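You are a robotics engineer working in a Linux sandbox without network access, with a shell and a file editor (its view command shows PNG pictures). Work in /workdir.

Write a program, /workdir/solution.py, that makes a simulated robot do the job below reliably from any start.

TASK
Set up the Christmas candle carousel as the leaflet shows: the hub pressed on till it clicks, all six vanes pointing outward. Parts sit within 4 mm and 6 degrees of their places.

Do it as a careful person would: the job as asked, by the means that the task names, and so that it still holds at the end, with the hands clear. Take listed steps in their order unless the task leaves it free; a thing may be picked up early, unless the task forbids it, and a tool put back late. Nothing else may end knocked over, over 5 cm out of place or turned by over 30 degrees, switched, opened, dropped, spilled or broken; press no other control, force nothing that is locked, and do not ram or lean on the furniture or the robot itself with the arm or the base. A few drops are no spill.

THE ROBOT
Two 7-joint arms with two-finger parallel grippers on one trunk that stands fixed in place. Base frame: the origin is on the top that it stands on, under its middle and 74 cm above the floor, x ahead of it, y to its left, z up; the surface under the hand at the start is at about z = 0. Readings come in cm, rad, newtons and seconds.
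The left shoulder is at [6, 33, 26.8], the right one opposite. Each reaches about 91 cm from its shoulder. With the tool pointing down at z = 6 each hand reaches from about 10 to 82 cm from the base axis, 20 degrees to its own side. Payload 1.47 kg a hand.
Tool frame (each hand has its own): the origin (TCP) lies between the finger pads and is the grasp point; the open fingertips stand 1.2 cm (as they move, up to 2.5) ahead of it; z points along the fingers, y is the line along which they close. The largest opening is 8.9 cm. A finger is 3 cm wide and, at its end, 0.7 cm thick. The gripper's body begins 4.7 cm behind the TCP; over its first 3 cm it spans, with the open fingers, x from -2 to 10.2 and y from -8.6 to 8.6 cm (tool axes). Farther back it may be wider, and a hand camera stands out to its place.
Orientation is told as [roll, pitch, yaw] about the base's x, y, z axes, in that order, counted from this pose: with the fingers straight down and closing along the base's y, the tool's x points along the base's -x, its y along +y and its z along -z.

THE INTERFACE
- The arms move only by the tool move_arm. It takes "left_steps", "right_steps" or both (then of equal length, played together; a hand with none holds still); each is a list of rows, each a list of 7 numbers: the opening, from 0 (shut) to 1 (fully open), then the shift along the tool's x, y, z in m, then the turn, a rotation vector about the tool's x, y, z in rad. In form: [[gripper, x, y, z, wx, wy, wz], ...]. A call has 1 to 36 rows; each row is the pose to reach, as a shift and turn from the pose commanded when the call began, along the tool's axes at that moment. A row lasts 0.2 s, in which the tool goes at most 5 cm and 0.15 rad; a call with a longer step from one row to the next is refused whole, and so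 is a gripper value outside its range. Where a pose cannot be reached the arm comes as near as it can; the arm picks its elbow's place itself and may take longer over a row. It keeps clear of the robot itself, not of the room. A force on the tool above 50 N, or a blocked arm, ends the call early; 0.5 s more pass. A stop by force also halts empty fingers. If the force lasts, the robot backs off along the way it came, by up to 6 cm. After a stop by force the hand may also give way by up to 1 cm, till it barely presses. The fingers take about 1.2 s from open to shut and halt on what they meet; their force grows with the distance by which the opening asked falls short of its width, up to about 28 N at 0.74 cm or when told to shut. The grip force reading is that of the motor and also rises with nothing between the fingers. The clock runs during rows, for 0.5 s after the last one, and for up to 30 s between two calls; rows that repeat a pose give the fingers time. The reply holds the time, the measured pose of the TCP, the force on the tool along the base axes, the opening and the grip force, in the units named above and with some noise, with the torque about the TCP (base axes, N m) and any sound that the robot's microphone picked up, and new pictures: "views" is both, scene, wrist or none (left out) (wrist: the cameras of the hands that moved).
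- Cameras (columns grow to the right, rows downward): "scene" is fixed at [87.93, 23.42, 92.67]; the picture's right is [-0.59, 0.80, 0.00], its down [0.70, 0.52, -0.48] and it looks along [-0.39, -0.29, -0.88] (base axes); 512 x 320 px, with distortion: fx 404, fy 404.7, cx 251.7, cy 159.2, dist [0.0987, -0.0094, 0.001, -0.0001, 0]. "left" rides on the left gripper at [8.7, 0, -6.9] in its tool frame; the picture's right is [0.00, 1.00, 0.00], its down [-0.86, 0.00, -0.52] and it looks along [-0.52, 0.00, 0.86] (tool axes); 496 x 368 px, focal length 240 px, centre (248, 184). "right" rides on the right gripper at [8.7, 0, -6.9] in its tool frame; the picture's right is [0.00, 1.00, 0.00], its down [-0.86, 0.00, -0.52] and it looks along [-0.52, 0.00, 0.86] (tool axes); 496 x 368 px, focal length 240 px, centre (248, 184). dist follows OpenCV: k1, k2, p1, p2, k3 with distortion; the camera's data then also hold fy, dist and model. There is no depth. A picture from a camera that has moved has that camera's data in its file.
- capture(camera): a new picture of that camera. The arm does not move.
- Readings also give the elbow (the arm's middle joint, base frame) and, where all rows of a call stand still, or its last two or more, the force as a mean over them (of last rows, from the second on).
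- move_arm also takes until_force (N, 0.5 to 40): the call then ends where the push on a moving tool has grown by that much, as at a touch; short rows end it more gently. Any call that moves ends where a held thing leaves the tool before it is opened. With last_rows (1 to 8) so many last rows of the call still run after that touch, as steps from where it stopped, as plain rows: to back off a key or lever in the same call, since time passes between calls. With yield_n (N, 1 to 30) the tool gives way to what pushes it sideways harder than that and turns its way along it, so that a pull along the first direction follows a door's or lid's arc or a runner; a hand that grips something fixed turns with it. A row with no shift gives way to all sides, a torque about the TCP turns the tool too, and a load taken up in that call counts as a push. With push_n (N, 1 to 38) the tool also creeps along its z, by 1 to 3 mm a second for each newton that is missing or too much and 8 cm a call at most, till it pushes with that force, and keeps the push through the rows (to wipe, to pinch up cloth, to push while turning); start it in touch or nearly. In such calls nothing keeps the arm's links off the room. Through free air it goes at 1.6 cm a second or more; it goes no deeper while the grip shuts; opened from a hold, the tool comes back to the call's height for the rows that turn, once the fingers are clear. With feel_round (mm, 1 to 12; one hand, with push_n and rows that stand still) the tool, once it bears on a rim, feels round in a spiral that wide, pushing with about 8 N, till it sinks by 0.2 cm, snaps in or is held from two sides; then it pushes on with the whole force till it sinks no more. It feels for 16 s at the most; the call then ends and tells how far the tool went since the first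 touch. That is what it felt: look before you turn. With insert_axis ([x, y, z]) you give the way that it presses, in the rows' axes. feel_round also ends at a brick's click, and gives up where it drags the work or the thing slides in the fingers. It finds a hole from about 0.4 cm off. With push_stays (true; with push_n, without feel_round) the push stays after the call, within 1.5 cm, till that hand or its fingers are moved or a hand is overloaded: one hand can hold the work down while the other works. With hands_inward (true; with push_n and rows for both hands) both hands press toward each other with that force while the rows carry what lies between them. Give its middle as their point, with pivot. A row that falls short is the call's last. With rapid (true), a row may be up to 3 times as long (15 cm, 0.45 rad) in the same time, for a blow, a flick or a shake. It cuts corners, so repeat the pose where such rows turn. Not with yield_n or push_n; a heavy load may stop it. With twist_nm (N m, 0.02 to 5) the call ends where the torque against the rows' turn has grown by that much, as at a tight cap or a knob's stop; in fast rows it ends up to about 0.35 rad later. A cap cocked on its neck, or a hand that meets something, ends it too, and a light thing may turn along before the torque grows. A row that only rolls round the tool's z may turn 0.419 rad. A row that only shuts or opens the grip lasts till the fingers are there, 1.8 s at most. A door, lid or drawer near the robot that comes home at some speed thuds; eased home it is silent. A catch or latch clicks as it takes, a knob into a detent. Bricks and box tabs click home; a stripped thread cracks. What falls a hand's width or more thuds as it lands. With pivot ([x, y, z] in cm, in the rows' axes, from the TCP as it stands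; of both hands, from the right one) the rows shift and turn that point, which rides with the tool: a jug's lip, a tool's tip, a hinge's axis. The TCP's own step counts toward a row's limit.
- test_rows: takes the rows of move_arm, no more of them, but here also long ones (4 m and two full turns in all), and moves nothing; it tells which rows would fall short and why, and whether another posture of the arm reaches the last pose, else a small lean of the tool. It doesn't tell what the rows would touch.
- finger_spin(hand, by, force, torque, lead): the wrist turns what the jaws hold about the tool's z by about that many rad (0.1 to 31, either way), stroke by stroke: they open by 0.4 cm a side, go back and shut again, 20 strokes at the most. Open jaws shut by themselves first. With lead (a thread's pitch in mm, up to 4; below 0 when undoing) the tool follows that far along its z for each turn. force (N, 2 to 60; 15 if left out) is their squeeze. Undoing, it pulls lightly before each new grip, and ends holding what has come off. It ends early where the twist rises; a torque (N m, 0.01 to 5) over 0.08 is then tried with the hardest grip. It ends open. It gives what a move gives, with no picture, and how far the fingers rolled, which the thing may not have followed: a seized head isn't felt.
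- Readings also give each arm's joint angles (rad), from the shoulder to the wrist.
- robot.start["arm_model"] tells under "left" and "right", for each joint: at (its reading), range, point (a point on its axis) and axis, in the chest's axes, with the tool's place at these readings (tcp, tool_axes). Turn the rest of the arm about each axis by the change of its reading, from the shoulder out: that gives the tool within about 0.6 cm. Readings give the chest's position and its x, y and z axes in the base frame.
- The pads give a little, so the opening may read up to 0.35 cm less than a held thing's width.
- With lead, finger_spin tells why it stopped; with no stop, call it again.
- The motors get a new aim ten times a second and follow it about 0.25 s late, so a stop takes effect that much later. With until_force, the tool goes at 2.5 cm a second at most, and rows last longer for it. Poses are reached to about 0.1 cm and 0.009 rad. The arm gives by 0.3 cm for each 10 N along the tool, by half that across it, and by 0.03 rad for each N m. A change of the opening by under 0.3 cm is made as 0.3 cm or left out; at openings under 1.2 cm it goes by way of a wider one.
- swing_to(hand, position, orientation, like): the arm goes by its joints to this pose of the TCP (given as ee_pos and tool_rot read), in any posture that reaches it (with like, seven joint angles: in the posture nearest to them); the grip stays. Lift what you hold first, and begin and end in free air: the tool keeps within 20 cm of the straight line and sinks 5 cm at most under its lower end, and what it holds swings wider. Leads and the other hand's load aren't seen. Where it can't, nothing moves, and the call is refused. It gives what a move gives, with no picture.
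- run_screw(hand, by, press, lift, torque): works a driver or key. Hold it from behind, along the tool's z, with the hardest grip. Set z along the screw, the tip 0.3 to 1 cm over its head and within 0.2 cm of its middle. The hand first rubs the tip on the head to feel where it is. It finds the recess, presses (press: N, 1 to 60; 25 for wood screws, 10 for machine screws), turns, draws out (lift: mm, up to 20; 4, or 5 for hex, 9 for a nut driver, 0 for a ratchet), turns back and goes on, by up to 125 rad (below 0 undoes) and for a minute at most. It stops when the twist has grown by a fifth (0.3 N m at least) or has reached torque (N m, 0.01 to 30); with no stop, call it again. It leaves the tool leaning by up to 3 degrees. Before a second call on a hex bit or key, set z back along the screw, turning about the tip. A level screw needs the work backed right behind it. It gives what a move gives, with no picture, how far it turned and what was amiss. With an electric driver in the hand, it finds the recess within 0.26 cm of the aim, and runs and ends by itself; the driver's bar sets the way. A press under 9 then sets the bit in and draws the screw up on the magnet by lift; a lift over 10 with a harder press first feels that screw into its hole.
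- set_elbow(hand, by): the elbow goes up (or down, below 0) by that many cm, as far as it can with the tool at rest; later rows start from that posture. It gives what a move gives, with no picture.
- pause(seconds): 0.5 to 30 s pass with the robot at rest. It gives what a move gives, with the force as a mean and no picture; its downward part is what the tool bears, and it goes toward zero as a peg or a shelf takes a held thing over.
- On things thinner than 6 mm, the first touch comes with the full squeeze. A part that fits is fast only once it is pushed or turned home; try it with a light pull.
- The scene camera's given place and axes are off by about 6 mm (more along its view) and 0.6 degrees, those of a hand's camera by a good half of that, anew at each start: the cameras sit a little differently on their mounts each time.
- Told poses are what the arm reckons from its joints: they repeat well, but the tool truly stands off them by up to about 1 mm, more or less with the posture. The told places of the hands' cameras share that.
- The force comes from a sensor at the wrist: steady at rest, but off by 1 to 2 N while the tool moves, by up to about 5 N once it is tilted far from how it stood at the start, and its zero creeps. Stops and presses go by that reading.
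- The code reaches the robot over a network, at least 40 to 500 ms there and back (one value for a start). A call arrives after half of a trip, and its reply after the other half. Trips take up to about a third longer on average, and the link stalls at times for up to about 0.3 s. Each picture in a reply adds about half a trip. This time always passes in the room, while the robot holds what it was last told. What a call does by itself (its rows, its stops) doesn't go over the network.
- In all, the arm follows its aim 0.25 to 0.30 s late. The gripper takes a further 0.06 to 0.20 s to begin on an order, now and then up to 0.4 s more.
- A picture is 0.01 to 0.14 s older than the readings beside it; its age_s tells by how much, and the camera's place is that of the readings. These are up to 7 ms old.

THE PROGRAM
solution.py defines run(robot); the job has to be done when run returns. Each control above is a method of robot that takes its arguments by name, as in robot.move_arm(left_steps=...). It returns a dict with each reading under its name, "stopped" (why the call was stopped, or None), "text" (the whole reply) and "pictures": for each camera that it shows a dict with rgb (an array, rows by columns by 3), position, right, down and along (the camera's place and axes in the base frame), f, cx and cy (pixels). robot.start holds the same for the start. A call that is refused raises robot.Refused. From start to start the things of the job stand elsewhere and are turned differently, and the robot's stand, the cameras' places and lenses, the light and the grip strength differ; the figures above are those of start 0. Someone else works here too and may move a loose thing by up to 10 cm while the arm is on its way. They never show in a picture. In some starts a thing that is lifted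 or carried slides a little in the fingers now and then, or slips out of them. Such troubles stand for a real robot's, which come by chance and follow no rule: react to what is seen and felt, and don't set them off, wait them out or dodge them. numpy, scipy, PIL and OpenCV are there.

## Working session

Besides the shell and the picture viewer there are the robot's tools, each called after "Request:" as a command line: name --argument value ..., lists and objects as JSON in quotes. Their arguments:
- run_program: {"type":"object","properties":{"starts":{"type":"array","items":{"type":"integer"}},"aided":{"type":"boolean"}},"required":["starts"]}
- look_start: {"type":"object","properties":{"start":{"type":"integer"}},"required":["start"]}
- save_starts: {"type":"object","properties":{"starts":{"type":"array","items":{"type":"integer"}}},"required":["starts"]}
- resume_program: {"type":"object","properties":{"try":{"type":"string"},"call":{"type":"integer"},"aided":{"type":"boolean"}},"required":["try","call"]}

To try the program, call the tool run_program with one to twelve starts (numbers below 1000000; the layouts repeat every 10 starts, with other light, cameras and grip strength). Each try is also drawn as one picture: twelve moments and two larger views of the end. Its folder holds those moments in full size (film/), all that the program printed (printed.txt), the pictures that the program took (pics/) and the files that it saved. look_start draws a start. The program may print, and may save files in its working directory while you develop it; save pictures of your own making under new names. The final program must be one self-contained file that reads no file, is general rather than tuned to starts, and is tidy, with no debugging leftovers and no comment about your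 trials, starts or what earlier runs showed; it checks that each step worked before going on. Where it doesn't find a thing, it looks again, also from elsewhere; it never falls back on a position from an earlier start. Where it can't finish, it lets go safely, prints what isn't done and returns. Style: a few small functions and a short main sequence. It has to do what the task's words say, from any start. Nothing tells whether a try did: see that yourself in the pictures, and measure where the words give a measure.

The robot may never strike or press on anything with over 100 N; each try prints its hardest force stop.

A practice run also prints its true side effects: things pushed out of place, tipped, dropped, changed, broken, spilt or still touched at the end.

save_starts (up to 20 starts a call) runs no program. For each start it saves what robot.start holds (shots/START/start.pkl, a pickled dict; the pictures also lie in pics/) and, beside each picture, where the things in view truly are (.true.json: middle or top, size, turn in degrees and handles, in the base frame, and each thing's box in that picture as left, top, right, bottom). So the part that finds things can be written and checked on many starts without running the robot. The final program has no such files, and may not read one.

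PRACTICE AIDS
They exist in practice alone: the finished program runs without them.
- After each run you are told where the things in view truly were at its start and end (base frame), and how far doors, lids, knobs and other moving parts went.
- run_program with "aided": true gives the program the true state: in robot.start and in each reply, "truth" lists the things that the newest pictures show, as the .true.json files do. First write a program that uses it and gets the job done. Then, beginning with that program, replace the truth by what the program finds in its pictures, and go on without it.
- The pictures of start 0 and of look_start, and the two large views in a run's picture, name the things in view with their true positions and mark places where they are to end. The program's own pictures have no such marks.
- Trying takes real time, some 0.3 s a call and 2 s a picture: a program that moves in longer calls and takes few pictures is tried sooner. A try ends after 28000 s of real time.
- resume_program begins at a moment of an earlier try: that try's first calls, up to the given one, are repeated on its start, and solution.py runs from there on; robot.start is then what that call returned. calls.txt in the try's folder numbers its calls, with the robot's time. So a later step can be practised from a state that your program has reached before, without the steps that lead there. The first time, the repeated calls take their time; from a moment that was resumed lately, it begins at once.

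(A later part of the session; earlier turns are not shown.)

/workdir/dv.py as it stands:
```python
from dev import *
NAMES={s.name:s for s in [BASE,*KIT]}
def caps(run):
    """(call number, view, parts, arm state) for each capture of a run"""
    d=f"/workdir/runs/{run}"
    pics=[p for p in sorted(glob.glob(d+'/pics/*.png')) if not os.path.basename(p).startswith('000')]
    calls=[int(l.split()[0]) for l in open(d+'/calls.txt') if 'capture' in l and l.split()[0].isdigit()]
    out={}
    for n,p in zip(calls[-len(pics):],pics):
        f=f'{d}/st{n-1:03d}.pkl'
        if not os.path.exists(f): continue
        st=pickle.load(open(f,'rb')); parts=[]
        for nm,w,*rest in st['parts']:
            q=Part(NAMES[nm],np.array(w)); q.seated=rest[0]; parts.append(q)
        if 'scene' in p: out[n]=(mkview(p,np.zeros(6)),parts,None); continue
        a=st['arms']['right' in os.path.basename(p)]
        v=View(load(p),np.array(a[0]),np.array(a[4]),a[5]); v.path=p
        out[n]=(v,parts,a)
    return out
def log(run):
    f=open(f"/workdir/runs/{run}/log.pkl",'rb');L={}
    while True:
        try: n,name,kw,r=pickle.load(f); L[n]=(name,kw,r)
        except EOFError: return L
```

Request:
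run_program --starts '[65,0,1,2,3,4,6,7,8,9,15,12]' --aided true

```text
start 65: the program ran to its end; ended at 792 s after 323 calls; force stops 0; side effects: none; picture: runs/023_start65/film.png
truly, at the start (base frame, cm): white turntable middle [39.3, 21.7, 10.0], turned 90.0 degrees; wooden fir tree middle [53.8, 4.5, 4.3], turned 90.0 degrees; wooden fir tree middle [53.8, 11.5, 4.3], turned 90.0 degrees; turned pillar middle [36.8, 4.5, 8.7], turned 90.0 degrees; turned pillar middle [36.8, 11.0, 8.7], turned 90.0 degrees; red cross beam middle [60.8, 15.5, 1.7], turned 90.0 degrees; short ivory candle middle [45.3, 3.0, 4.6], turned 90.0 degrees; short ivory candle middle [46.5, 7.5, 4.6], turned 90.0 degrees; short ivory candle middle [45.3, 12.0, 4.6], turned 90.0 degrees; short ivory candle middle [46.5, 16.5, 4.6], turned 90.0 degrees; wooden vane middle [58.3, -35.1, 4.0], turned -90.0 degrees; wooden vane middle [48.3, -35.1, 4.0], turned -90.0 degrees; wooden vane middle [38.3, -35.1, 4.0], turned -90.0 degrees; wooden vane middle [58.3, -48.1, 4.0], turned -90.0 degrees; wooden vane middle [48.3, -48.1, 4.0], turned -90.0 degrees; wooden vane middle [38.3, -48.1, 4.0], turned -90.0 degrees
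truly, at the end (base frame, cm): white turntable middle [46.8, -13.5, 11.9], turned 90.0 degrees; wooden fir tree middle [50.4, -13.5, 8.4], turned -179.0 degrees; wooden fir tree middle [43.3, -13.5, 8.4], turned 180.0 degrees; turned pillar middle [46.8, -21.0, 10.4], turned 60.0 degrees; turned pillar middle [46.8, -6.0, 10.4], turned 120.0 degrees; red cross beam middle [46.8, -13.5, 16.9], turned 90.0 degrees; short ivory candle middle [53.3, -20.0, 6.6], turned 0.0 degrees; short ivory candle middle [53.3, -7.0, 6.6], turned 150.0 degrees; short ivory candle middle [40.3, -7.0, 6.6], turned 58.0 degrees; short ivory candle middle [40.3, -20.0, 6.6], turned 60.0 degrees; wooden vane middle [53.5, -9.6, 21.1], turned 30.0 degrees; wooden vane middle [46.9, -5.8, 21.1], turned 90.0 degrees; wooden vane middle [40.1, -9.6, 21.1], turned 150.0 degrees; wooden vane middle [53.5, -17.4, 21.1], turned -30.0 degrees; wooden vane middle [40.1, -17.4, 21.1], turned -150.0 degrees; wooden vane middle [46.8, -21.3, 21.1], turned -90.0 degrees
#196 Trying again: TEST DROP of the hub at [49.  3. 18.]
#226 The hub has clicked.
#321 The carousel is set up.
#323 cpu 79.747313032

start 0: the program ran to its end; ended at 904 s after 341 calls; force stops 0; side effects: none; picture: runs/023_start0/film.png
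truly, at the start (base frame, cm): white turntable middle [39.3, 21.7, 10.0], turned 90.0 degrees; wooden fir tree middle [53.8, 4.5, 4.3], turned 90.0 degrees; wooden fir tree middle [53.8, 11.5, 4.3], turned 90.0 degrees; turned pillar middle [36.8, 4.5, 8.7], turned 90.0 degrees; turned pillar middle [36.8, 11.0, 8.7], turned 90.0 degrees; red cross beam middle [60.8, 15.5, 1.7], turned 90.0 degrees; short ivory candle middle [45.3, 3.0, 4.6], turned 90.0 degrees; short ivory candle middle [46.5, 7.5, 4.6], turned 90.0 degrees; short ivory candle middle [45.3, 12.0, 4.6], turned 90.0 degrees; short ivory candle middle [46.5, 16.5, 4.6], turned 90.0 degrees; wooden vane middle [58.3, -35.1, 4.0], turned -90.0 degrees; wooden vane middle [48.3, -35.1, 4.0], turned -90.0 degrees; wooden vane middle [38.3, -35.1, 4.0], turned -90.0 degrees; wooden vane middle [58.3, -48.1, 4.0], turned -90.0 degrees; wooden vane middle [48.3, -48.1, 4.0], turned -90.0 degrees; wooden vane middle [38.3, -48.1, 4.0], turned -90.0 degrees
truly, at the end (base frame, cm): white turntable middle [46.9, -13.5, 11.9], turned 90.0 degrees; wooden fir tree middle [50.4, -13.5, 8.4], turned -179.0 degrees; wooden fir tree middle [43.3, -13.5, 8.4], turned 179.0 degrees; turned pillar middle [46.8, -21.0, 10.4], turned 60.0 degrees; turned pillar middle [46.9, -6.0, 10.4], turned 90.0 degrees; red cross beam middle [46.8, -13.5, 16.9], turned 90.0 degrees; short ivory candle middle [53.3, -20.0, 6.6], turned -1.0 degrees; short ivory candle middle [53.4, -7.0, 6.6], turned 150.0 degrees; short ivory candle middle [40.4, -6.9, 6.6], turned 60.0 degrees; short ivory candle middle [40.3, -20.0, 6.6], turned 59.0 degrees; wooden vane middle [53.5, -9.5, 21.1], turned 30.0 degrees; wooden vane middle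 [46.8, -5.7, 21.1], turned 90.0 degrees; wooden vane middle [40.1, -9.7, 21.1], turned 150.0 degrees; wooden vane middle [53.6, -17.3, 21.1], turned -30.0 degrees; wooden vane middle [40.2, -17.4, 21.1], turned -150.0 degrees; wooden vane middle [46.9, -21.2, 21.1], turned -90.0 degrees
#197 Trying again: TEST DROP of the hub at [51. 15. 10.]
#244 The hub has clicked.
#339 The carousel is set up.
#341 cpu 82.635065843

start 1: the program ran to its end; ended at 858 s after 362 calls; force stops 0; side effects: none; picture: runs/023_start1/film.png
truly, at the start (base frame, cm): white turntable middle [44.3, 21.7, 10.0], turned 90.0 degrees; wooden fir tree middle [58.8, 4.5, 4.3], turned 90.0 degrees; wooden fir tree middle [58.8, 11.5, 4.3], turned 90.0 degrees; turned pillar middle [41.8, 4.5, 8.7], turned 90.0 degrees; turned pillar middle [41.8, 11.0, 8.7], turned 90.0 degrees; red cross beam middle [65.8, 15.5, 1.7], turned 90.0 degrees; short ivory candle middle [50.3, 3.0, 4.6], turned 90.0 degrees; short ivory candle middle [51.5, 7.5, 4.6], turned 90.0 degrees; short ivory candle middle [50.3, 12.0, 4.6], turned 90.0 degrees; short ivory candle middle [51.5, 16.5, 4.6], turned 90.0 degrees; wooden vane middle [63.3, -35.1, 4.0], turned -90.0 degrees; wooden vane middle [53.3, -35.1, 4.0], turned -90.0 degrees; wooden vane middle [43.3, -35.1, 4.0], turned -90.0 degrees; wooden vane middle [63.3, -48.1, 4.0], turned -90.0 degrees; wooden vane middle [53.3, -48.1, 4.0], turned -90.0 degrees; wooden vane middle [43.3, -48.1, 4.0], turned -90.0 degrees
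truly, at the end (base frame, cm): white turntable middle [51.9, -13.5, 11.9], turned 92.0 degrees; wooden fir tree middle [55.4, -13.4, 8.4], turned -178.0 degrees; wooden fir tree middle [48.3, -13.6, 8.4], turned -179.0 degrees; turned pillar middle [51.9, -21.0, 10.4], turned 30.0 degrees; turned pillar middle [51.9, -6.0, 10.4], turned 120.0 degrees; red cross beam middle [51.9, -13.5, 16.9], turned 90.0 degrees; short ivory candle middle [58.3, -20.1, 6.6], turned 0.0 degrees; short ivory candle middle [58.4, -7.0, 6.6], turned 120.0 degrees; short ivory candle middle [45.4, -20.0, 6.6], turned 58.0 degrees; wooden vane middle [58.4, -9.4, 21.1], turned 32.0 degrees; wooden vane middle [51.6, -5.8, 21.1], turned 92.0 degrees; wooden vane middle [45.0, -9.9, 21.1], turned 152.0 degrees; wooden vane middle [58.7, -17.2, 21.1], turned -28.0 degrees; wooden vane middle [45.3, -17.6, 21.1], turned -148.0 degrees; wooden vane middle [52.1, -21.3, 21.1], turned -88.0 degrees; green vane hub middle [51.9, -13.5, 20.9], turned 32.0 degrees
#137 Trying again: TEST DROP of the beam at [57.  2. 18.]
#155 Trying again: the beam is not held by its middle
#264 The hub has clicked.
#361 The carousel is set up.
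#362 cpu 100.72119745

start 2: the program ran to its end; ended at 305 s after 118 calls; force stops 0; side effects: none; picture: runs/023_start2/film.png
truly, at the start (base frame, cm): white turntable middle [39.3, 21.7, 10.0], turned 90.0 degrees; wooden fir tree middle [53.8, 4.5, 4.3], turned 90.0 degrees; wooden fir tree middle [53.8, 11.5, 4.3], turned 90.0 degrees; turned pillar middle [36.8, 4.5, 8.7], turned 90.0 degrees; turned pillar middle [36.8, 11.0, 8.7], turned 90.0 degrees; red cross beam middle [60.8, 15.5, 1.7], turned 90.0 degrees; short ivory candle middle [45.3, 3.0, 4.6], turned 90.0 degrees; short ivory candle middle [46.5, 7.5, 4.6], turned 90.0 degrees; short ivory candle middle [45.3, 12.0, 4.6], turned 90.0 degrees; short ivory candle middle [46.5, 16.5, 4.6], turned 90.0 degrees; wooden vane middle [58.3, -35.1, 4.0], turned -90.0 degrees; wooden vane middle [48.3, -35.1, 4.0], turned -90.0 degrees; wooden vane middle [38.3, -35.1, 4.0], turned -90.0 degrees; wooden vane middle [58.3, -48.1, 4.0], turned -90.0 degrees; wooden vane middle [48.3, -48.1, 4.0], turned -90.0 degrees; wooden vane middle [38.3, -48.1, 4.0], turned -90.0 degrees
truly, at the end (base frame, cm): white turntable middle [44.8, 12.0, 8.8], turned 100.0 degrees; wooden fir tree middle [53.8, 4.5, 4.3], turned 90.0 degrees; wooden fir tree middle [53.8, 11.5, 4.3], turned 90.0 degrees; turned pillar middle [36.8, 4.5, 8.7], turned 90.0 degrees; turned pillar middle [35.9, 10.2, 8.8], turned 90.0 degrees; red cross beam middle [60.8, 15.5, 1.7], turned 90.0 degrees; short ivory candle middle [45.3, 3.0, 4.6], turned 90.0 degrees; short ivory candle middle [46.5, 7.5, 4.6], turned 90.0 degrees; short ivory candle middle [45.3, 12.0, 4.6], turned 82.0 degrees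; short ivory candle middle [46.5, 16.5, 4.6], turned 90.0 degrees; wooden vane middle [58.3, -35.1, 4.0], turned -90.0 degrees; wooden vane middle [48.3, -35.1, 4.0], turned -90.0 degrees; wooden vane middle [38.3, -35.1, 4.0], turned -90.0 degrees; wooden vane middle [58.3, -48.1, 4.0], turned -90.0 degrees; wooden vane middle [48.3, -48.1, 4.0], turned -90.0 degrees; wooden vane middle [38.3, -48.1, 4.0], turned -90.0 degrees
#39 Trying again: TEST DROP of the turntable at [42. 10. 15.]
#53 Trying again: the left arm does not reach
#62 Trying again: the left arm does not reach
#71 Trying again: the left arm does not reach
#80 Trying again: the left arm does not reach
#90 Trying again: the left arm does not reach
#99 Trying again: the left arm does not reach
#108 Trying again: the left arm does not reach
#117 Not finished: a turntable could not be fitted. Still to be fitted: 1 x turntable, 2 x tree, 2 x pillar, 1 x beam, 4 x candle, 1 x hub, 6 x vane.
#118 cpu 110.753138986

start 3: the program ran to its end; ended at 768 s after 320 calls; force stops 0; side effects: none; picture: runs/023_start3/film.png
truly, at the start (base frame, cm): white turntable middle [39.3, 21.7, 10.0], turned 90.0 degrees; wooden fir tree middle [53.8, 4.5, 4.3], turned 90.0 degrees; wooden fir tree middle [53.8, 11.5, 4.3], turned 90.0 degrees; turned pillar middle [36.8, 4.5, 8.7], turned 90.0 degrees; turned pillar middle [36.8, 11.0, 8.7], turned 90.0 degrees; red cross beam middle [60.8, 15.5, 1.7], turned 90.0 degrees; short ivory candle middle [45.3, 3.0, 4.6], turned 90.0 degrees; short ivory candle middle [46.5, 7.5, 4.6], turned 90.0 degrees; short ivory candle middle [45.3, 12.0, 4.6], turned 90.0 degrees; short ivory candle middle [46.5, 16.5, 4.6], turned 90.0 degrees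; wooden vane middle [58.3, -35.1, 4.0], turned -90.0 degrees; wooden vane middle [48.3, -35.1, 4.0], turned -90.0 degrees; wooden vane middle [38.3, -35.1, 4.0], turned -90.0 degrees; wooden vane middle [58.3, -48.1, 4.0], turned -90.0 degrees; wooden vane middle [48.3, -48.1, 4.0], turned -90.0 degrees; wooden vane middle [38.3, -48.1, 4.0], turned -90.0 degrees
truly, at the end (base frame, cm): white turntable middle [46.8, -13.5, 11.9], turned 90.0 degrees; wooden fir tree middle [50.4, -13.4, 8.4], turned -180.0 degrees; wooden fir tree middle [43.2, -13.5, 8.4], turned 180.0 degrees; turned pillar middle [46.8, -21.0, 10.4], turned 60.0 degrees; turned pillar middle [46.8, -6.0, 10.4], turned 120.0 degrees; red cross beam middle [46.7, -13.5, 16.9], turned 90.0 degrees; short ivory candle middle [53.3, -20.0, 6.6], turned 0.0 degrees; short ivory candle middle [53.3, -7.0, 6.6], turned 150.0 degrees; short ivory candle middle [40.3, -7.0, 6.6], turned 60.0 degrees; short ivory candle middle [40.3, -20.0, 6.6], turned 60.0 degrees; wooden vane middle [53.4, -9.5, 21.1], turned 31.0 degrees; wooden vane middle [46.7, -5.7, 21.1], turned 91.0 degrees; wooden vane middle [40.0, -9.7, 21.1], turned 151.0 degrees; wooden vane middle [53.6, -17.2, 21.1], turned -29.0 degrees; wooden vane middle [40.2, -17.5, 21.1], turned -149.0 degrees; wooden vane middle [46.9, -21.2, 21.1], turned -89.0 degrees
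#118 Trying again: TEST DROP of the beam at [54.  6. 15.]
#221 The hub has clicked.
#318 The carousel is set up.
#320 cpu 81.252400272

start 4: the program ran to its end; ended at 198 s after 66 calls; force stops 0; side effects: none; picture: runs/023_start4/film.png
truly, at the start (base frame, cm): white turntable middle [39.3, 21.7, 10.0], turned 90.0 degrees; wooden fir tree middle [53.8, 4.5, 4.3], turned 90.0 degrees; wooden fir tree middle [53.8, 11.5, 4.3], turned 90.0 degrees; turned pillar middle [36.8, 4.5, 8.7], turned 90.0 degrees; turned pillar middle [36.8, 11.0, 8.7], turned 90.0 degrees; red cross beam middle [60.8, 15.5, 1.7], turned 90.0 degrees; short ivory candle middle [45.3, 3.0, 4.6], turned 90.0 degrees; short ivory candle middle [46.5, 7.5, 4.6], turned 90.0 degrees; short ivory candle middle [45.3, 12.0, 4.6], turned 90.0 degrees; short ivory candle middle [46.5, 16.5, 4.6], turned 90.0 degrees; wooden vane middle [58.3, -35.1, 4.0], turned -90.0 degrees; wooden vane middle [48.3, -35.1, 4.0], turned -90.0 degrees; wooden vane middle [38.3, -35.1, 4.0], turned -90.0 degrees; wooden vane middle [58.3, -48.1, 4.0], turned -90.0 degrees; wooden vane middle [48.3, -48.1, 4.0], turned -90.0 degrees; wooden vane middle [38.3, -48.1, 4.0], turned -90.0 degrees
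truly, at the end (base frame, cm): white turntable middle [45.1, 10.5, 8.9], turned 88.0 degrees; wooden fir tree middle [53.8, 4.5, 4.3], turned 90.0 degrees; wooden fir tree middle [53.8, 11.5, 4.3], turned 90.0 degrees; turned pillar middle [36.8, 4.5, 8.7], turned 90.0 degrees; turned pillar middle [36.0, 10.6, 8.7], turned 91.0 degrees; red cross beam middle [60.8, 15.5, 1.7], turned 90.0 degrees; short ivory candle middle [45.3, 3.0, 4.6], turned 90.0 degrees; short ivory candle middle [46.5, 7.5, 4.6], turned 90.0 degrees; short ivory candle middle [45.3, 12.0, 4.6], turned 87.0 degrees; short ivory candle middle [46.5, 16.5, 4.6], turned 90.0 degrees; wooden vane middle [58.3, -35.1, 4.0], turned -90.0 degrees; wooden vane middle [48.3, -35.1, 4.0], turned -90.0 degrees; wooden vane middle [38.3, -35.1, 4.0], turned -90.0 degrees; wooden vane middle [58.3, -48.1, 4.0], turned -90.0 degrees; wooden vane middle [48.3, -48.1, 4.0], turned -90.0 degrees; wooden vane middle [38.3, -48.1, 4.0], turned -90.0 degrees
#38 Trying again: TEST DROP of the turntable at [42. 10. 15.]
#52 Trying again: the left arm does not reach
#65 Not finished: the turntable is out of sight or lies on its side. Still to be fitted: 1 x turntable, 2 x tree, 2 x pillar, 1 x beam, 4 x candle, 1 x hub, 6 x vane.
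#66 cpu 83.648298903

start 6: the program ran to its end; ended at 885 s after 328 calls; force stops 0; side effects: none; picture: runs/023_start6/film.png
truly, at the start (base frame, cm): white turntable middle [39.3, 21.7, 10.0], turned 90.0 degrees; wooden fir tree middle [53.8, 4.5, 4.3], turned 90.0 degrees; wooden fir tree middle [53.8, 11.5, 4.3], turned 90.0 degrees; turned pillar middle [36.8, 4.5, 8.7], turned 90.0 degrees; turned pillar middle [36.8, 11.0, 8.7], turned 90.0 degrees; red cross beam middle [60.8, 15.5, 1.7], turned 90.0 degrees; short ivory candle middle [45.3, 3.0, 4.6], turned 90.0 degrees; short ivory candle middle [46.5, 7.5, 4.6], turned 90.0 degrees; short ivory candle middle [45.3, 12.0, 4.6], turned 90.0 degrees; short ivory candle middle [46.5, 16.5, 4.6], turned 90.0 degrees; wooden vane middle [58.3, -35.1, 4.0], turned -90.0 degrees; wooden vane middle [48.3, -35.1, 4.0], turned -90.0 degrees; wooden vane middle [38.3, -35.1, 4.0], turned -90.0 degrees; wooden vane middle [58.3, -48.1, 4.0], turned -90.0 degrees; wooden vane middle [48.3, -48.1, 4.0], turned -90.0 degrees; wooden vane middle [38.3, -48.1, 4.0], turned -90.0 degrees
truly, at the end (base frame, cm): white turntable middle [46.9, -13.5, 11.9], turned 90.0 degrees; wooden fir tree middle [50.4, -13.5, 8.4], turned 180.0 degrees; wooden fir tree middle [43.3, -13.5, 8.4], turned 180.0 degrees; turned pillar middle [46.8, -21.0, 10.4], turned 60.0 degrees; turned pillar middle [46.8, -6.0, 10.4], turned 90.0 degrees; red cross beam middle [46.8, -13.5, 16.9], turned 90.0 degrees; short ivory candle middle [53.4, -20.0, 6.6], turned 0.0 degrees; short ivory candle middle [53.3, -7.0, 6.6], turned 150.0 degrees; short ivory candle middle [40.3, -7.1, 6.6], turned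 60.0 degrees; short ivory candle middle [40.4, -20.0, 6.6], turned 60.0 degrees; wooden vane middle [53.5, -9.6, 21.1], turned 31.0 degrees; wooden vane middle [46.8, -5.8, 21.1], turned 91.0 degrees; wooden vane middle [40.1, -9.7, 21.1], turned 151.0 degrees; wooden vane middle [53.6, -17.3, 21.1], turned -29.0 degrees; wooden vane middle [40.2, -17.5, 21.1], turned -149.0 degrees; wooden vane middle [47.0, -21.3, 21.1], turned -89.0 degrees
#120 Trying again: TEST DROP of the beam at [54.  6. 15.]
#225 The hub has clicked.
#326 The carousel is set up.
#328 cpu 77.282523806

start 7: the program ran to its end; ended at 756 s after 322 calls; force stops 0; side effects: none; picture: runs/023_start7/film.png
truly, at the start (base frame, cm): white turntable middle [39.3, 21.7, 10.0], turned 90.0 degrees; wooden fir tree middle [53.8, 4.5, 4.3], turned 90.0 degrees; wooden fir tree middle [53.8, 11.5, 4.3], turned 90.0 degrees; turned pillar middle [36.8, 4.5, 8.7], turned 90.0 degrees; turned pillar middle [36.8, 11.0, 8.7], turned 90.0 degrees; red cross beam middle [60.8, 15.5, 1.7], turned 90.0 degrees; short ivory candle middle [45.3, 3.0, 4.6], turned 90.0 degrees; short ivory candle middle [46.5, 7.5, 4.6], turned 90.0 degrees; short ivory candle middle [45.3, 12.0, 4.6], turned 90.0 degrees; short ivory candle middle [46.5, 16.5, 4.6], turned 90.0 degrees; wooden vane middle [58.3, -35.1, 4.0], turned -90.0 degrees; wooden vane middle [48.3, -35.1, 4.0], turned -90.0 degrees; wooden vane middle [38.3, -35.1, 4.0], turned -90.0 degrees; wooden vane middle [58.3, -48.1, 4.0], turned -90.0 degrees; wooden vane middle [48.3, -48.1, 4.0], turned -90.0 degrees; wooden vane middle [38.3, -48.1, 4.0], turned -90.0 degrees
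truly, at the end (base frame, cm): white turntable middle [46.8, -13.5, 11.9], turned 91.0 degrees; wooden fir tree middle [50.4, -13.5, 8.4], turned -180.0 degrees; wooden fir tree middle [43.3, -13.5, 8.4], turned -167.0 degrees; turned pillar middle [46.8, -21.0, 10.4], turned -30.0 degrees; turned pillar middle [46.9, -6.0, 10.4], turned 120.0 degrees; red cross beam middle [46.8, -13.5, 16.9], turned 90.0 degrees; short ivory candle middle [53.3, -20.0, 6.6], turned 0.0 degrees; short ivory candle middle [53.3, -7.0, 6.6], turned 150.0 degrees; short ivory candle middle [40.4, -7.0, 6.6], turned 60.0 degrees; short ivory candle middle [40.3, -20.0, 6.6], turned 60.0 degrees; wooden vane middle [53.6, -9.7, 21.1], turned 30.0 degrees; wooden vane middle [46.9, -5.8, 21.1], turned 90.0 degrees; wooden vane middle [40.2, -9.6, 21.1], turned 150.0 degrees; wooden vane middle [53.5, -17.4, 21.1], turned -31.0 degrees; wooden vane middle [40.1, -17.3, 21.1], turned -150.0 degrees; wooden vane middle [46.8, -21.3, 21.1], turned -90.0 degrees
#120 Trying again: TEST DROP of the beam at [54.  5. 15.]
#224 The hub has clicked.
#320 The carousel is set up.
#322 cpu 87.529202827

start 8: the program ran to its end; ended at 185 s after 59 calls; force stops 0; side effects: none; picture: runs/023_start8/film.png
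truly, at the start (base frame, cm): white turntable middle [39.3, 21.7, 10.0], turned 90.0 degrees; wooden fir tree middle [53.8, 4.5, 4.3], turned 90.0 degrees; wooden fir tree middle [53.8, 11.5, 4.3], turned 90.0 degrees; turned pillar middle [36.8, 4.5, 8.7], turned 90.0 degrees; turned pillar middle [36.8, 11.0, 8.7], turned 90.0 degrees; red cross beam middle [60.8, 15.5, 1.7], turned 90.0 degrees; short ivory candle middle [45.3, 3.0, 4.6], turned 90.0 degrees; short ivory candle middle [46.5, 7.5, 4.6], turned 90.0 degrees; short ivory candle middle [45.3, 12.0, 4.6], turned 90.0 degrees; short ivory candle middle [46.5, 16.5, 4.6], turned 90.0 degrees; wooden vane middle [58.3, -35.1, 4.0], turned -90.0 degrees; wooden vane middle [48.3, -35.1, 4.0], turned -90.0 degrees; wooden vane middle [38.3, -35.1, 4.0], turned -90.0 degrees; wooden vane middle [58.3, -48.1, 4.0], turned -90.0 degrees; wooden vane middle [48.3, -48.1, 4.0], turned -90.0 degrees; wooden vane middle [38.3, -48.1, 4.0], turned -90.0 degrees
truly, at the end (base frame, cm): white turntable middle [50.0, 9.3, 4.3], turned 87.0 degrees; wooden fir tree middle [53.8, 4.5, 4.3], turned 90.0 degrees; wooden fir tree middle [53.8, 11.5, 4.3], turned 90.0 degrees; turned pillar middle [36.8, 4.5, 8.7], turned 90.0 degrees; turned pillar middle [36.8, 11.0, 8.7], turned 90.0 degrees; red cross beam middle [60.8, 15.5, 1.7], turned 90.0 degrees; short ivory candle middle [45.3, 3.0, 4.6], turned 90.0 degrees; short ivory candle middle [46.5, 7.5, 4.6], turned 90.0 degrees; short ivory candle middle [45.6, 11.9, 4.6], turned 92.0 degrees; short ivory candle middle [46.5, 16.5, 4.6], turned 90.0 degrees; wooden vane middle [58.3, -35.1, 4.0], turned -90.0 degrees; wooden vane middle [48.3, -35.1, 4.0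], turned -90.0 degrees; wooden vane middle [38.3, -35.1, 4.0], turned -90.0 degrees; wooden vane middle [58.3, -48.1, 4.0], turned -90.0 degrees; wooden vane middle [48.3, -48.1, 4.0], turned -90.0 degrees; wooden vane middle [38.3, -48.1, 4.0], turned -90.0 degrees
#38 Trying again: TEST DROP of the turntable at [42.  8. 15.]
#58 Not finished: the turntable is out of sight or lies on its side. Still to be fitted: 1 x turntable, 2 x tree, 2 x pillar, 1 x beam, 4 x candle, 1 x hub, 6 x vane.
#59 cpu 82.979771739

start 9: the program ran to its end; ended at 179 s after 62 calls; force stops 0; side effects: none; picture: runs/023_start9/film.png
truly, at the start (base frame, cm): white turntable middle [44.3, 21.7, 10.0], turned 90.0 degrees; wooden fir tree middle [58.8, 4.5, 4.3], turned 90.0 degrees; wooden fir tree middle [58.8, 11.5, 4.3], turned 90.0 degrees; turned pillar middle [41.8, 4.5, 8.7], turned 90.0 degrees; turned pillar middle [41.8, 11.0, 8.7], turned 90.0 degrees; red cross beam middle [65.8, 15.5, 1.7], turned 90.0 degrees; short ivory candle middle [50.3, 3.0, 4.6], turned 90.0 degrees; short ivory candle middle [51.5, 7.5, 4.6], turned 90.0 degrees; short ivory candle middle [50.3, 12.0, 4.6], turned 90.0 degrees; short ivory candle middle [51.5, 16.5, 4.6], turned 90.0 degrees; wooden vane middle [63.3, -35.1, 4.0], turned -90.0 degrees; wooden vane middle [53.3, -35.1, 4.0], turned -90.0 degrees; wooden vane middle [43.3, -35.1, 4.0], turned -90.0 degrees; wooden vane middle [63.3, -48.1, 4.0], turned -90.0 degrees; wooden vane middle [53.3, -48.1, 4.0], turned -90.0 degrees; wooden vane middle [43.3, -48.1, 4.0], turned -90.0 degrees
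truly, at the end (base frame, cm): white turntable middle [55.1, 9.2, 4.2], turned 87.0 degrees; wooden fir tree middle [58.8, 4.5, 4.3], turned 90.0 degrees; wooden fir tree middle [58.8, 11.5, 4.3], turned 90.0 degrees; turned pillar middle [41.8, 4.5, 8.7], turned 90.0 degrees; turned pillar middle [41.8, 11.0, 8.7], turned 90.0 degrees; red cross beam middle [65.8, 15.5, 1.7], turned 90.0 degrees; short ivory candle middle [50.3, 3.0, 4.6], turned 90.0 degrees; short ivory candle middle [51.5, 7.5, 4.6], turned 90.0 degrees; short ivory candle middle [50.6, 12.0, 4.6], turned 102.0 degrees; short ivory candle middle [51.5, 16.5, 4.6], turned 90.0 degrees; wooden vane middle [63.3, -35.1, 4.0], turned -90.0 degrees; wooden vane middle [53.3, -35.1, 4.0], turned -90.0 degrees; wooden vane middle [43.3, -35.1, 4.0], turned -90.0 degrees; wooden vane middle [63.3, -48.1, 4.0], turned -90.0 degrees; wooden vane middle [53.3, -48.1, 4.0], turned -90.0 degrees; wooden vane middle [43.3, -48.1, 4.0], turned -90.0 degrees
#41 Trying again: TEST DROP of the turntable at [48.  6. 15.]
#61 Not finished: the turntable is out of sight or lies on its side. Still to be fitted: 1 x turntable, 2 x tree, 2 x pillar, 1 x beam, 4 x candle, 1 x hub, 6 x vane.
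#62 cpu 77.592767423

start 15: the program ran to its end; ended at 172 s after 58 calls; force stops 0; side effects: none; picture: runs/023_start15/film.png
truly, at the start (base frame, cm): white turntable middle [39.3, 21.7, 10.0], turned 90.0 degrees; wooden fir tree middle [53.8, 4.5, 4.3], turned 90.0 degrees; wooden fir tree middle [53.8, 11.5, 4.3], turned 90.0 degrees; turned pillar middle [36.8, 4.5, 8.7], turned 90.0 degrees; turned pillar middle [36.8, 11.0, 8.7], turned 90.0 degrees; red cross beam middle [60.8, 15.5, 1.7], turned 90.0 degrees; short ivory candle middle [45.3, 3.0, 4.6], turned 90.0 degrees; short ivory candle middle [46.5, 7.5, 4.6], turned 90.0 degrees; short ivory candle middle [45.3, 12.0, 4.6], turned 90.0 degrees; short ivory candle middle [46.5, 16.5, 4.6], turned 90.0 degrees; wooden vane middle [58.3, -35.1, 4.0], turned -90.0 degrees; wooden vane middle [48.3, -35.1, 4.0], turned -90.0 degrees; wooden vane middle [38.3, -35.1, 4.0], turned -90.0 degrees; wooden vane middle [58.3, -48.1, 4.0], turned -90.0 degrees; wooden vane middle [48.3, -48.1, 4.0], turned -90.0 degrees; wooden vane middle [38.3, -48.1, 4.0], turned -90.0 degrees
truly, at the end (base frame, cm): white turntable middle [49.1, 14.5, 4.0], turned 114.0 degrees; wooden fir tree middle [53.8, 4.5, 4.3], turned 90.0 degrees; wooden fir tree middle [53.8, 11.5, 4.3], turned 90.0 degrees; turned pillar middle [36.8, 4.5, 8.7], turned 90.0 degrees; turned pillar middle [35.9, 10.1, 8.7], turned 102.0 degrees; red cross beam middle [60.8, 15.5, 1.7], turned 90.0 degrees; short ivory candle middle [45.3, 3.0, 4.6], turned 90.0 degrees; short ivory candle middle [46.5, 7.5, 4.6], turned 90.0 degrees; short ivory candle middle [45.4, 12.0, 4.6], turned 89.0 degrees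; short ivory candle middle [46.5, 16.5, 4.6], turned 89.0 degrees; wooden vane middle [58.3, -35.1, 4.0], turned -90.0 degrees; wooden vane middle [48.3, -35.1, 4.0], turned -90.0 degrees; wooden vane middle [38.3, -35.1, 4.0], turned -90.0 degrees; wooden vane middle [58.3, -48.1, 4.0], turned -90.0 degrees; wooden vane middle [48.3, -48.1, 4.0], turned -90.0 degrees; wooden vane middle [38.3, -48.1, 4.0], turned -90.0 degrees
#37 Trying again: TEST DROP of the turntable at [41. 12. 15.]
#57 Not finished: the turntable is out of sight or lies on its side. Still to be fitted: 1 x turntable, 2 x tree, 2 x pillar, 1 x beam, 4 x candle, 1 x hub, 6 x vane.
#58 cpu 77.798473976

start 12: the program ran to its end; ended at 148 s after 52 calls; force stops 0; side effects: none; picture: runs/023_start12/film.png
truly, at the start (base frame, cm): white turntable middle [39.3, 21.7, 10.0], turned 90.0 degrees; wooden fir tree middle [53.8, 4.5, 4.3], turned 90.0 degrees; wooden fir tree middle [53.8, 11.5, 4.3], turned 90.0 degrees; turned pillar middle [36.8, 4.5, 8.7], turned 90.0 degrees; turned pillar middle [36.8, 11.0, 8.7], turned 90.0 degrees; red cross beam middle [60.8, 15.5, 1.7], turned 90.0 degrees; short ivory candle middle [45.3, 3.0, 4.6], turned 90.0 degrees; short ivory candle middle [46.5, 7.5, 4.6], turned 90.0 degrees; short ivory candle middle [45.3, 12.0, 4.6], turned 90.0 degrees; short ivory candle middle [46.5, 16.5, 4.6], turned 90.0 degrees; wooden vane middle [58.3, -35.1, 4.0], turned -90.0 degrees; wooden vane middle [48.3, -35.1, 4.0], turned -90.0 degrees; wooden vane middle [38.3, -35.1, 4.0], turned -90.0 degrees; wooden vane middle [58.3, -48.1, 4.0], turned -90.0 degrees; wooden vane middle [48.3, -48.1, 4.0], turned -90.0 degrees; wooden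 vane middle [38.3, -48.1, 4.0], turned -90.0 degrees
truly, at the end (base frame, cm): white turntable middle [40.1, 7.4, 10.1], turned 95.0 degrees; wooden fir tree middle [53.8, 4.5, 4.3], turned 90.0 degrees; wooden fir tree middle [53.8, 11.5, 4.3], turned 90.0 degrees; turned pillar middle [36.8, 4.5, 8.7], turned 89.0 degrees; turned pillar middle [36.5, 10.8, 8.7], turned 90.0 degrees; red cross beam middle [60.8, 15.5, 1.7], turned 90.0 degrees; short ivory candle middle [45.5, 2.7, 4.6], turned 81.0 degrees; short ivory candle middle [46.8, 7.8, 4.6], turned 93.0 degrees; short ivory candle middle [45.3, 12.0, 4.6], turned 90.0 degrees; short ivory candle middle [46.5, 16.5, 4.6], turned 90.0 degrees; wooden vane middle [58.3, -35.1, 4.0], turned -90.0 degrees; wooden vane middle [48.3, -35.1, 4.0], turned -90.0 degrees; wooden vane middle [38.3, -35.1, 4.0], turned -90.0 degrees; wooden vane middle [58.3, -48.1, 4.0], turned -90.0 degrees; wooden vane middle [48.3, -48.1, 4.0], turned -90.0 degrees; wooden vane middle [38.3, -48.1, 4.0], turned -90.0 degrees
#39 Trying again: TEST DROP of the turntable at [43.  4. 15.]
#51 Not finished: there is no room to take a turntable. Still to be fitted: 1 x turntable, 2 x tree, 2 x pillar, 1 x beam, 4 x candle, 1 x hub, 6 x vane.
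#52 cpu 57.75074553
```

```bash
cd /workdir && for s in 2 4 8 9 15 12; do echo "=== $s"; grep -n -A14 "TEST DROP" runs/023_start$s/dev.txt | cut -c1-260; done; cat slips.py | head -40
```

```text
=== 2
13:Trying again: TEST DROP of the turntable at [42. 10. 15.]
14-  release #40 at [41.78  9.93 15.27] yaw179.0 tilt[0.  0.3]
15-   #44 t126 l {'until_force': 8} [44.29, 3.9, 27.98] F[0.2, 0.6, 0.3] g2.21 el[6.29, 31.7, 56.51] j7 0.791 
16-   #47 t134 l {'until_force': 8} [44.37, 12.96, 27.96] F[0.0, 0.2, 0.4] g2.21 el[2.11, 34.88, 56.31] j7 0.607 
17-   #50 t138 l {'until_force': 8} [44.34, 21.93, 28.02] F[0.2, 0.2, 0.3] g2.21 el[-1.3, 37.19, 55.4] j7 0.422 
18-  relocated #51 turntable [37.47 10.08  4.33] yaw-165.5 tilt[47.5 12.3] TRUE-est [ 0.11  0.06 -0.02] yaw100.0 tilt58
19-PICK #51 turntable left [37.47 10.08  4.33] yaw-165.5 tilt[47.5 12.3]
20-   #52 t148 l {} [54.5, 15.2, 17.5] F[-1.3, -0.2, 0.7] g2.21 el[35.0, 28.3, 31.79] j7 0.555 left hand out of reach, approached as far as the arm can: row 12 (row 12: the arm is stretched; short by 1.1 cm and 0.087 rad)
21-   #53 t149 l {'until_force': 8} [54.43, 15.22, 17.45] F[-1.1, -0.1, 0.4] g2.21 el[35.09, 28.4, 31.1] j7 0.572 left hand out of reach, approached as far as the arm can: row 1 (row 1: the arm is stretched; short by 0.4 cm and 0.017 rad)
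22-Trying again: the left arm does not reach
23-   #54 t151 l {'until_force': 8} [54.3, 15.26, 19.22] F[-1.1, -0.3, -0.1] g2.21 el[34.89, 28.8, 32.39] j7 0.674 left hand out of reach, approached as far as the arm can: row 5 (row 5: the arm is stretched; short by 0.5 cm and 0.0 rad)
24-  relocated #60 turntable [37.46 10.07  4.28] yaw-165.4 tilt[47.5 12.4] TRUE-est [0.12 0.06 0.04] yaw100.0 tilt58
25-PICK #60 turntable left [37.46 10.07  4.28] yaw-165.4 tilt[47.5 12.4]
26-   #61 t170 l {} [54.44, 15.16, 17.4] F[-1.1, -0.3, 0.4] g2.21 el[35.01, 28.49, 31.61] j7 0.595 left hand out of reach, approached as far as the arm can: row 12 (row 12: the arm is stretched; short by 1.1 cm and 0.087 rad)
27-   #62 t171 l {'until_force': 8} [54.34, 15.05, 17.27] F[-1.1, -0.2, 0.3] g2.21 el[34.99, 28.51, 31.5] j7 0.604 left hand out of reach, approached as far as the arm can: row 1 (row 1: the arm is stretched; short by 0.3 cm and 0.017 rad)
=== 4
12:Trying again: TEST DROP of the turntable at [42. 10. 15.]
13-  release #39 at [41.79  9.88 15.17] yaw175.8 tilt[0.1 0.3]
14-   #43 t129 l {'until_force': 8} [44.32, 3.93, 27.96] F[0.3, 0.4, 0.2] g2.2 el[6.49, 31.6, 56.49] j7 0.801 
15-   #46 t136 l {'until_force': 8} [44.26, 12.93, 28.02] F[0.3, 0.3, 0.2] g2.2 el[2.1, 35.11, 56.19] j7 0.618 
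16-   #49 t142 l {'until_force': 8} [44.29, 21.87, 27.99] F[0.2, 0.6, 0.4] g2.2 el[-1.31, 37.4, 55.29] j7 0.435 
17-  relocated #50 turntable [37.74 11.24  4.18] yaw174.2 tilt[48.  -4.9] TRUE-est [0.06 0.01 0.04] yaw88.0 tilt57
18-PICK #50 turntable left [37.74 11.24  4.18] yaw174.2 tilt[48.  -4.9]
19-   #51 t152 l {} [53.67, 11.61, 18.11] F[-0.1, 0.7, 0.3] g2.2 el[33.4, 23.7, 33.9] j7 0.3 left hand out of reach, approached as far as the arm can: row 11 (row 11: the arm is stretched; short by 1.5 cm and 0.105 rad)
20-   #52 t153 l {'until_force': 8} [53.68, 11.57, 18.14] F[0.3, 0.7, 0.0] g2.2 el[33.6, 23.8, 33.01] j7 0.311 left hand out of reach, approached as far as the arm can: row 1 (row 1: the arm is stretched; short by 0.4 cm and 0.017 rad)
21-Trying again: the left arm does not reach
22-   #53 t154 l {'until_force': 8} [53.56, 11.59, 18.95] F[0.1, 0.5, 0.2] g2.2 el[33.5, 23.99, 33.9] j7 0.347 left hand out of reach, approached as far as the arm can: row 3 (row 3: the arm is stretched; short by 0.5 cm and 0.0 rad)
23-Not finished: the turntable is out of sight or lies on its side. Still to be fitted: 1 x turntable, 2 x tree, 2 x pillar, 1 x beam, 4 x candle, 1 x hub, 6 x vane.
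24-cpu 83.648298903
=== 8
13:Trying again: TEST DROP of the turntable at [42.  8. 15.]
14-  release #39 at [42.12  8.31 15.26] yaw177.9 tilt[0.3 0.1]
15-   #43 t129 l {'until_force': 8} [44.44, 2.32, 27.99] F[0.2, 0.3, -0.2] g2.2 el[7.3, 31.19, 56.51] j7 0.833 
16-   #46 t136 l {'until_force': 8} [44.43, 11.31, 27.95] F[-0.1, 0.4, 0.1] g2.2 el[3.1, 34.59, 56.4] j7 0.656 
17-   #49 t142 l {'until_force': 8} [44.46, 20.34, 27.94] F[0.1, 0.6, 0.0] g2.2 el[-0.5, 36.91, 55.61] j7 0.456 
18-   #54 t158 l {'until_force': 8} [44.53, 8.28, 27.92] F[0.1, 0.3, 0.1] g2.2 el[4.4, 35.0, 56.49] j7 0.087 
19-   #57 t166 l {'until_force': 8} [44.46, 8.32, 28.0] F[-0.1, 0.2, -0.1] g2.2 el[6.39, 31.91, 56.48] j7 1.292 
20-Not finished: the turntable is out of sight or lies on its side. Still to be fitted: 1 x turntable, 2 x tree, 2 x pillar, 1 x beam, 4 x candle, 1 x hub, 6 x vane.
21-cpu 82.979771739
=== 9
16:Trying again: TEST DROP of the turntable at [48.  6. 15.]
17-  release #42 at [47.55  6.53 15.23] yaw179.1 tilt[ 0.1 -0.2]
18-   #46 t124 l {'until_force': 8} [49.68, 0.5, 28.02] F[0.0, -0.4, 0.2] g2.2 el[11.6, 28.3, 55.6] j7 0.796 
19-   #49 t132 l {'until_force': 8} [49.68, 9.53, 28.01] F[0.0, -0.4, 0.0] g2.2 el[7.9, 32.1, 56.48] j7 0.628 
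20-   #52 t136 l {'until_force': 8} [49.71, 18.53, 28.0] F[0.0, -0.4, 0.2] g2.2 el[4.8, 35.09, 56.49] j7 0.463 
21-   #57 t152 l {'until_force': 8} [49.77, 6.54, 27.98] F[-0.1, -0.7, 0.0] g2.2 el[8.72, 31.81, 56.39] j7 0.045 
22-   #60 t160 l {'until_force': 8} [49.72, 6.58, 27.98] F[0.1, -0.4, 0.4] g2.2 el[10.82, 29.39, 56.0] j7 1.271 
23-Not finished: the turntable is out of sight or lies on its side. Still to be fitted: 1 x turntable, 2 x tree, 2 x pillar, 1 x beam, 4 x candle, 1 x hub, 6 x vane.
24-cpu 77.592767423
=== 15
11:Trying again: TEST DROP of the turntable at [41. 12. 15.]
12-  release #38 at [41.35 12.2  15.19] yaw179.5 tilt[0.3 0.2]
13-   #42 t119 l {'until_force': 8} [44.16, 6.21, 28.01] F[-0.6, 0.6, 0.0] g2.2 el[4.68, 32.11, 56.5] j7 0.731 
14-   #45 t126 l {'until_force': 8} [44.11, 15.18, 28.02] F[-0.4, 0.6, -0.5] g2.2 el[0.51, 34.69, 56.01] j7 0.536 
15-   #48 t130 l {'until_force': 8} [44.09, 24.21, 28.03] F[-0.4, 0.4, 0.1] g2.2 el[-2.6, 36.1, 55.09] j7 0.319 
16-   #53 t146 l {'until_force': 8} [44.05, 12.21, 27.98] F[-1.2, 0.7, -0.2] g2.2 el[1.9, 35.81, 56.22] j7 -0.012 
17-   #56 t154 l {'until_force': 8} [44.11, 12.21, 28.03] F[0.2, 0.1, 0.1] g2.2 el[3.61, 32.6, 56.5] j7 1.196 
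18-Not finished: the turntable is out of sight or lies on its side. Still to be fitted: 1 x turntable, 2 x tree, 2 x pillar, 1 x beam, 4 x candle, 1 x hub, 6 x vane.
19-cpu 77.798473976
=== 12
13:Trying again: TEST DROP of the turntable at [43.  4. 15.]
14-  release #40 at [43.14  4.13 15.14] yaw178.7 tilt[-0.1 -0.1]
15-   #44 t125 l {'until_force': 8} [44.97, -1.83, 28.05] F[-0.2, 0.1, 0.2] g2.2 el[9.9, 28.99, 56.0] j7 0.897 
16-   #47 t132 l {'until_force': 8} [44.98, 7.15, 28.03] F[0.0, 0.2, -0.1] g2.2 el[5.31, 32.81, 56.59] j7 0.719 
17-   #50 t137 l {'until_force': 8} [44.97, 16.11, 28.03] F[-0.3, -0.3, -0.3] g2.2 el[1.62, 35.89, 56.09] j7 0.548 
18-  relocated #51 turntable [43.81  2.09  4.2 ] yaw125.3 tilt[-24.1  34. ] TRUE-est [-0.05  0.14 -0.07] yaw95.0 tilt47
19-Not finished: there is no room to take a turntable. Still to be fitted: 1 x turntable, 2 x tree, 2 x pillar, 1 x beam, 4 x candle, 1 x hub, 6 x vane.
20-cpu 57.75074553
from dv import *
import re
for d in sorted(glob.glob(f'runs/{sys.argv[1]}*'),key=lambda s:int(s.split('start')[1])):
    run=os.path.basename(d); L=log(run); out=[]; last=None; bias=np.zeros(3); seen=set(); npk=0
    for n in sorted(L):
        nm,kw,r=L[n]
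        if r.get('stopped') and 'as much as was asked' not in r['stopped']: out.append(f"#{n} STOP {r['stopped'][:70]}")
        if r.get('heard') and 'snap' not in str(r['heard']): out.append(f"#{n} HEARD {r['heard']}")
        f=f'{d}/st{n-1:03d}.pkl'
        if nm!='capture' or kw['camera']=='scene' or not os.path.exists(f) or not r.get('truth'): continue
        st=pickle.load(open(f,'rb')); a=st['arms'][kw['camera']=='right']
        if a[2] is None or a[2] in seen: continue
        seen.add(a[2]); S=NAMES[st['parts'][a[2]][0]]; w=np.array(st['parts'][a[2]][1])
        c=apply(w,(5.13 if S is VANE else 0,0,S.height/2)); T=[t for t in r['truth'] if S.name in t['name']]
        if not T: continue
        t=min(T,key=lambda t:np.linalg.norm(c-t['centre'])); e=np.array(a[4])[:3,:3].T@(t['centre']-c); npk+=1
        if np.abs(e).max()>.22 or t['tilt']>1: out.append(f"#{n} {S.name} {e.round(2).tolist()} t{t['tilt']}")
    print(run,npk,'; '.join(out))
```

View /workdir/runs/023_start2/film.png

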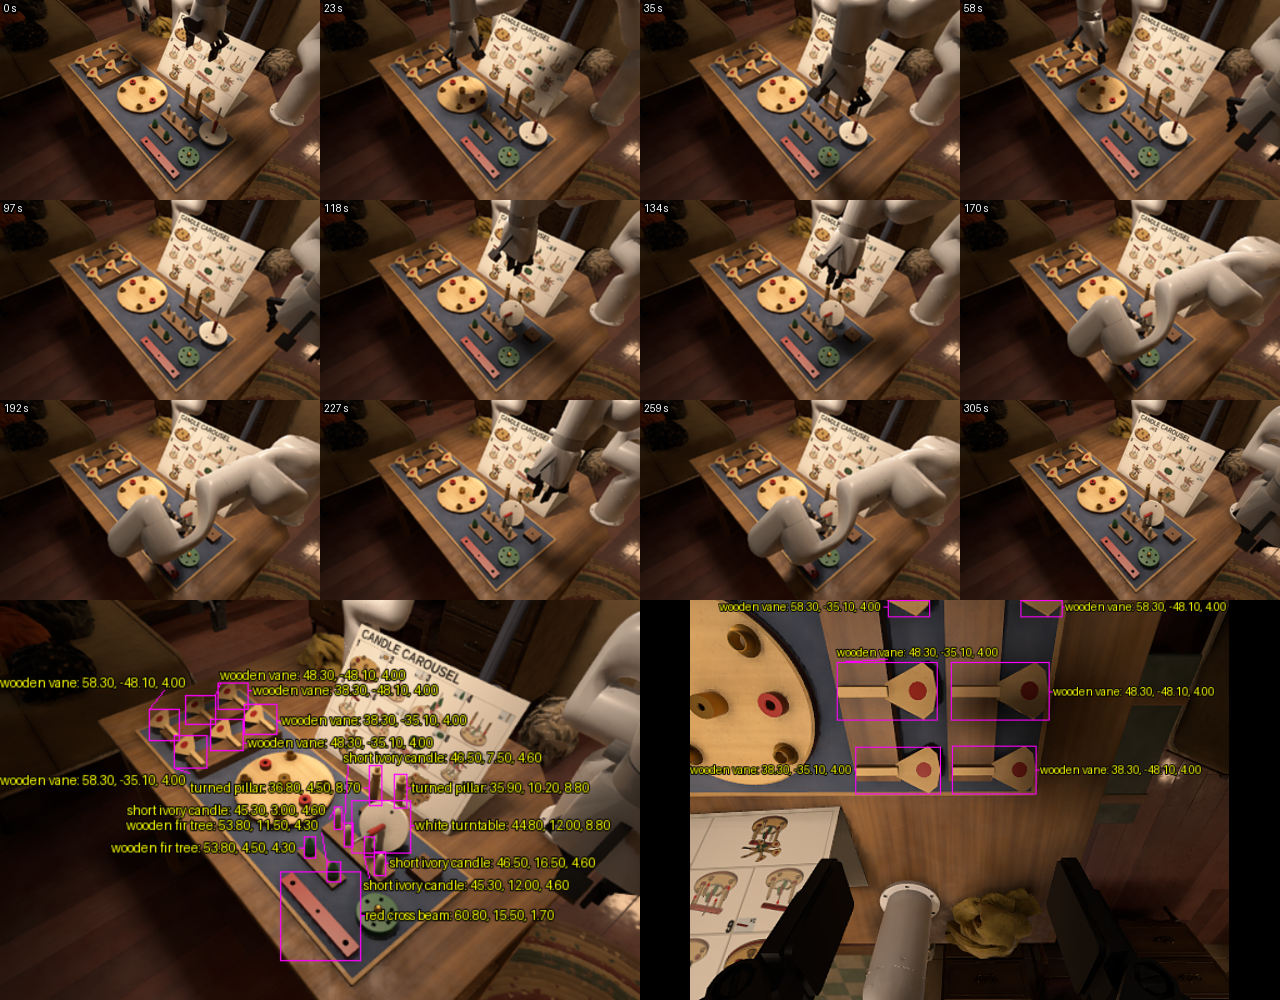

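```bash
cd /workdir && ls runs | sed 's/_.*//' | sort | uniq -c | tr '\n' ' '; echo; for d in runs/0*; do f=$d/printed.txt; [ -f $f ] && grep -H -i -E "slipped|not held|out of sight|not seen" $f | grep -v TEST | cut -c1-150; done | grep -v "^runs/023"
```

```text
      1 002       1 003       1 004       1 005       1 007       1 008       1 009       1 010       3 011       1 012      12 013      12 014      12 015      12 016      12 017      12 018      12 019       1 020       1 021       8 022      12 023 
runs/016_start1/printed.txt:#134 Trying again: the beam is not held as it should be
runs/016_start2/printed.txt:#115 Trying again: the beam is not held by its middle
runs/016_start5/printed.txt:#115 Trying again: the beam is not held by its middle
runs/017_start1/printed.txt:#118 Trying again: the beam is not held by its middle
runs/017_start6/printed.txt:#194 Trying again: the hub is not held by its middle
runs/019_start5097/printed.txt:Trying again: the candle is not seen where it was
```

```bash
cd /workdir && cat dv.py && cat t_fall.py && for s in 2 4 8 9 15 12; do ls runs/023_start$s/pics | tail -8 | tr '\n' ' '; echo; done
```

```text
from dev import *
NAMES={s.name:s for s in [BASE,*KIT]}
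def caps(run):
    """(call number, view, parts, arm state) for each capture of a run"""
    d=f"/workdir/runs/{run}"
    pics=[p for p in sorted(glob.glob(d+'/pics/*.png')) if not os.path.basename(p).startswith('000')]
    calls=[int(l.split()[0]) for l in open(d+'/calls.txt') if 'capture' in l and l.split()[0].isdigit()]
    out={}
    for n,p in zip(calls[-len(pics):],pics):
        f=f'{d}/st{n-1:03d}.pkl'
        if not os.path.exists(f): continue
        st=pickle.load(open(f,'rb')); parts=[]
        for nm,w,*rest in st['parts']:
            q=Part(NAMES[nm],np.array(w)); q.seated=rest[0]; parts.append(q)
        if 'scene' in p: out[n]=(mkview(p,np.zeros(6)),parts,None); continue
        a=st['arms']['right' in os.path.basename(p)]
        v=View(load(p),np.array(a[0]),np.array(a[4]),a[5]); v.path=p
        out[n]=(v,parts,a)
    return out
def log(run):
    f=open(f"/workdir/runs/{run}/log.pkl",'rb');L={}
    while True:
        try: n,name,kw,r=pickle.load(f); L[n]=(name,kw,r)
        except EOFError: return L
from dv import *
import time,sys
np.set_printoptions(precision=2,suppress=True,linewidth=200)
C=caps('022_start65');V=[C[n][0] for n in sorted(C)[-6:]]
ims=[]
for views,reach in((V[:3],14),(V,25)):
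    t=time.time();w,sh=search_fallen(TURNTABLE,views,np.array([43.1,4.1]),reach)
    print(round(time.time()-t),'s share %.2f'%sh,'centre',apply(w,(0,0,8.7)),'tilt %.1f'%np.degrees(lean_of(w)),'(true 44.8 8.8 8.9, 57)')
    ims+=[draw(v,[(TURNTABLE,w)],size=(330,330),gain=1.5) for v in (views[0],views[-1])]
row(ims,'v/fall.png')
131_left.json 131_left.png 138_left.json 138_left.png 141_left.json 141_left.png 143_left.json 143_left.png 
076_left.json 076_left.png 079_left.json 079_left.png 081_left.json 081_left.png 083_left.json 083_left.png 
064_left.json 064_left.png 067_left.json 067_left.png 070_left.json 070_left.png 074_left.json 074_left.png 
068_left.json 068_left.png 071_left.json 071_left.png 074_left.json 074_left.png 078_left.json 078_left.png 
063_left.json 063_left.png 066_left.json 066_left.png 069_left.json 069_left.png 073_left.json 073_left.png 
044_left.json 044_left.png 059_left.json 059_left.png 063_left.json 063_left.png 066_left.json 066_left.png 
```

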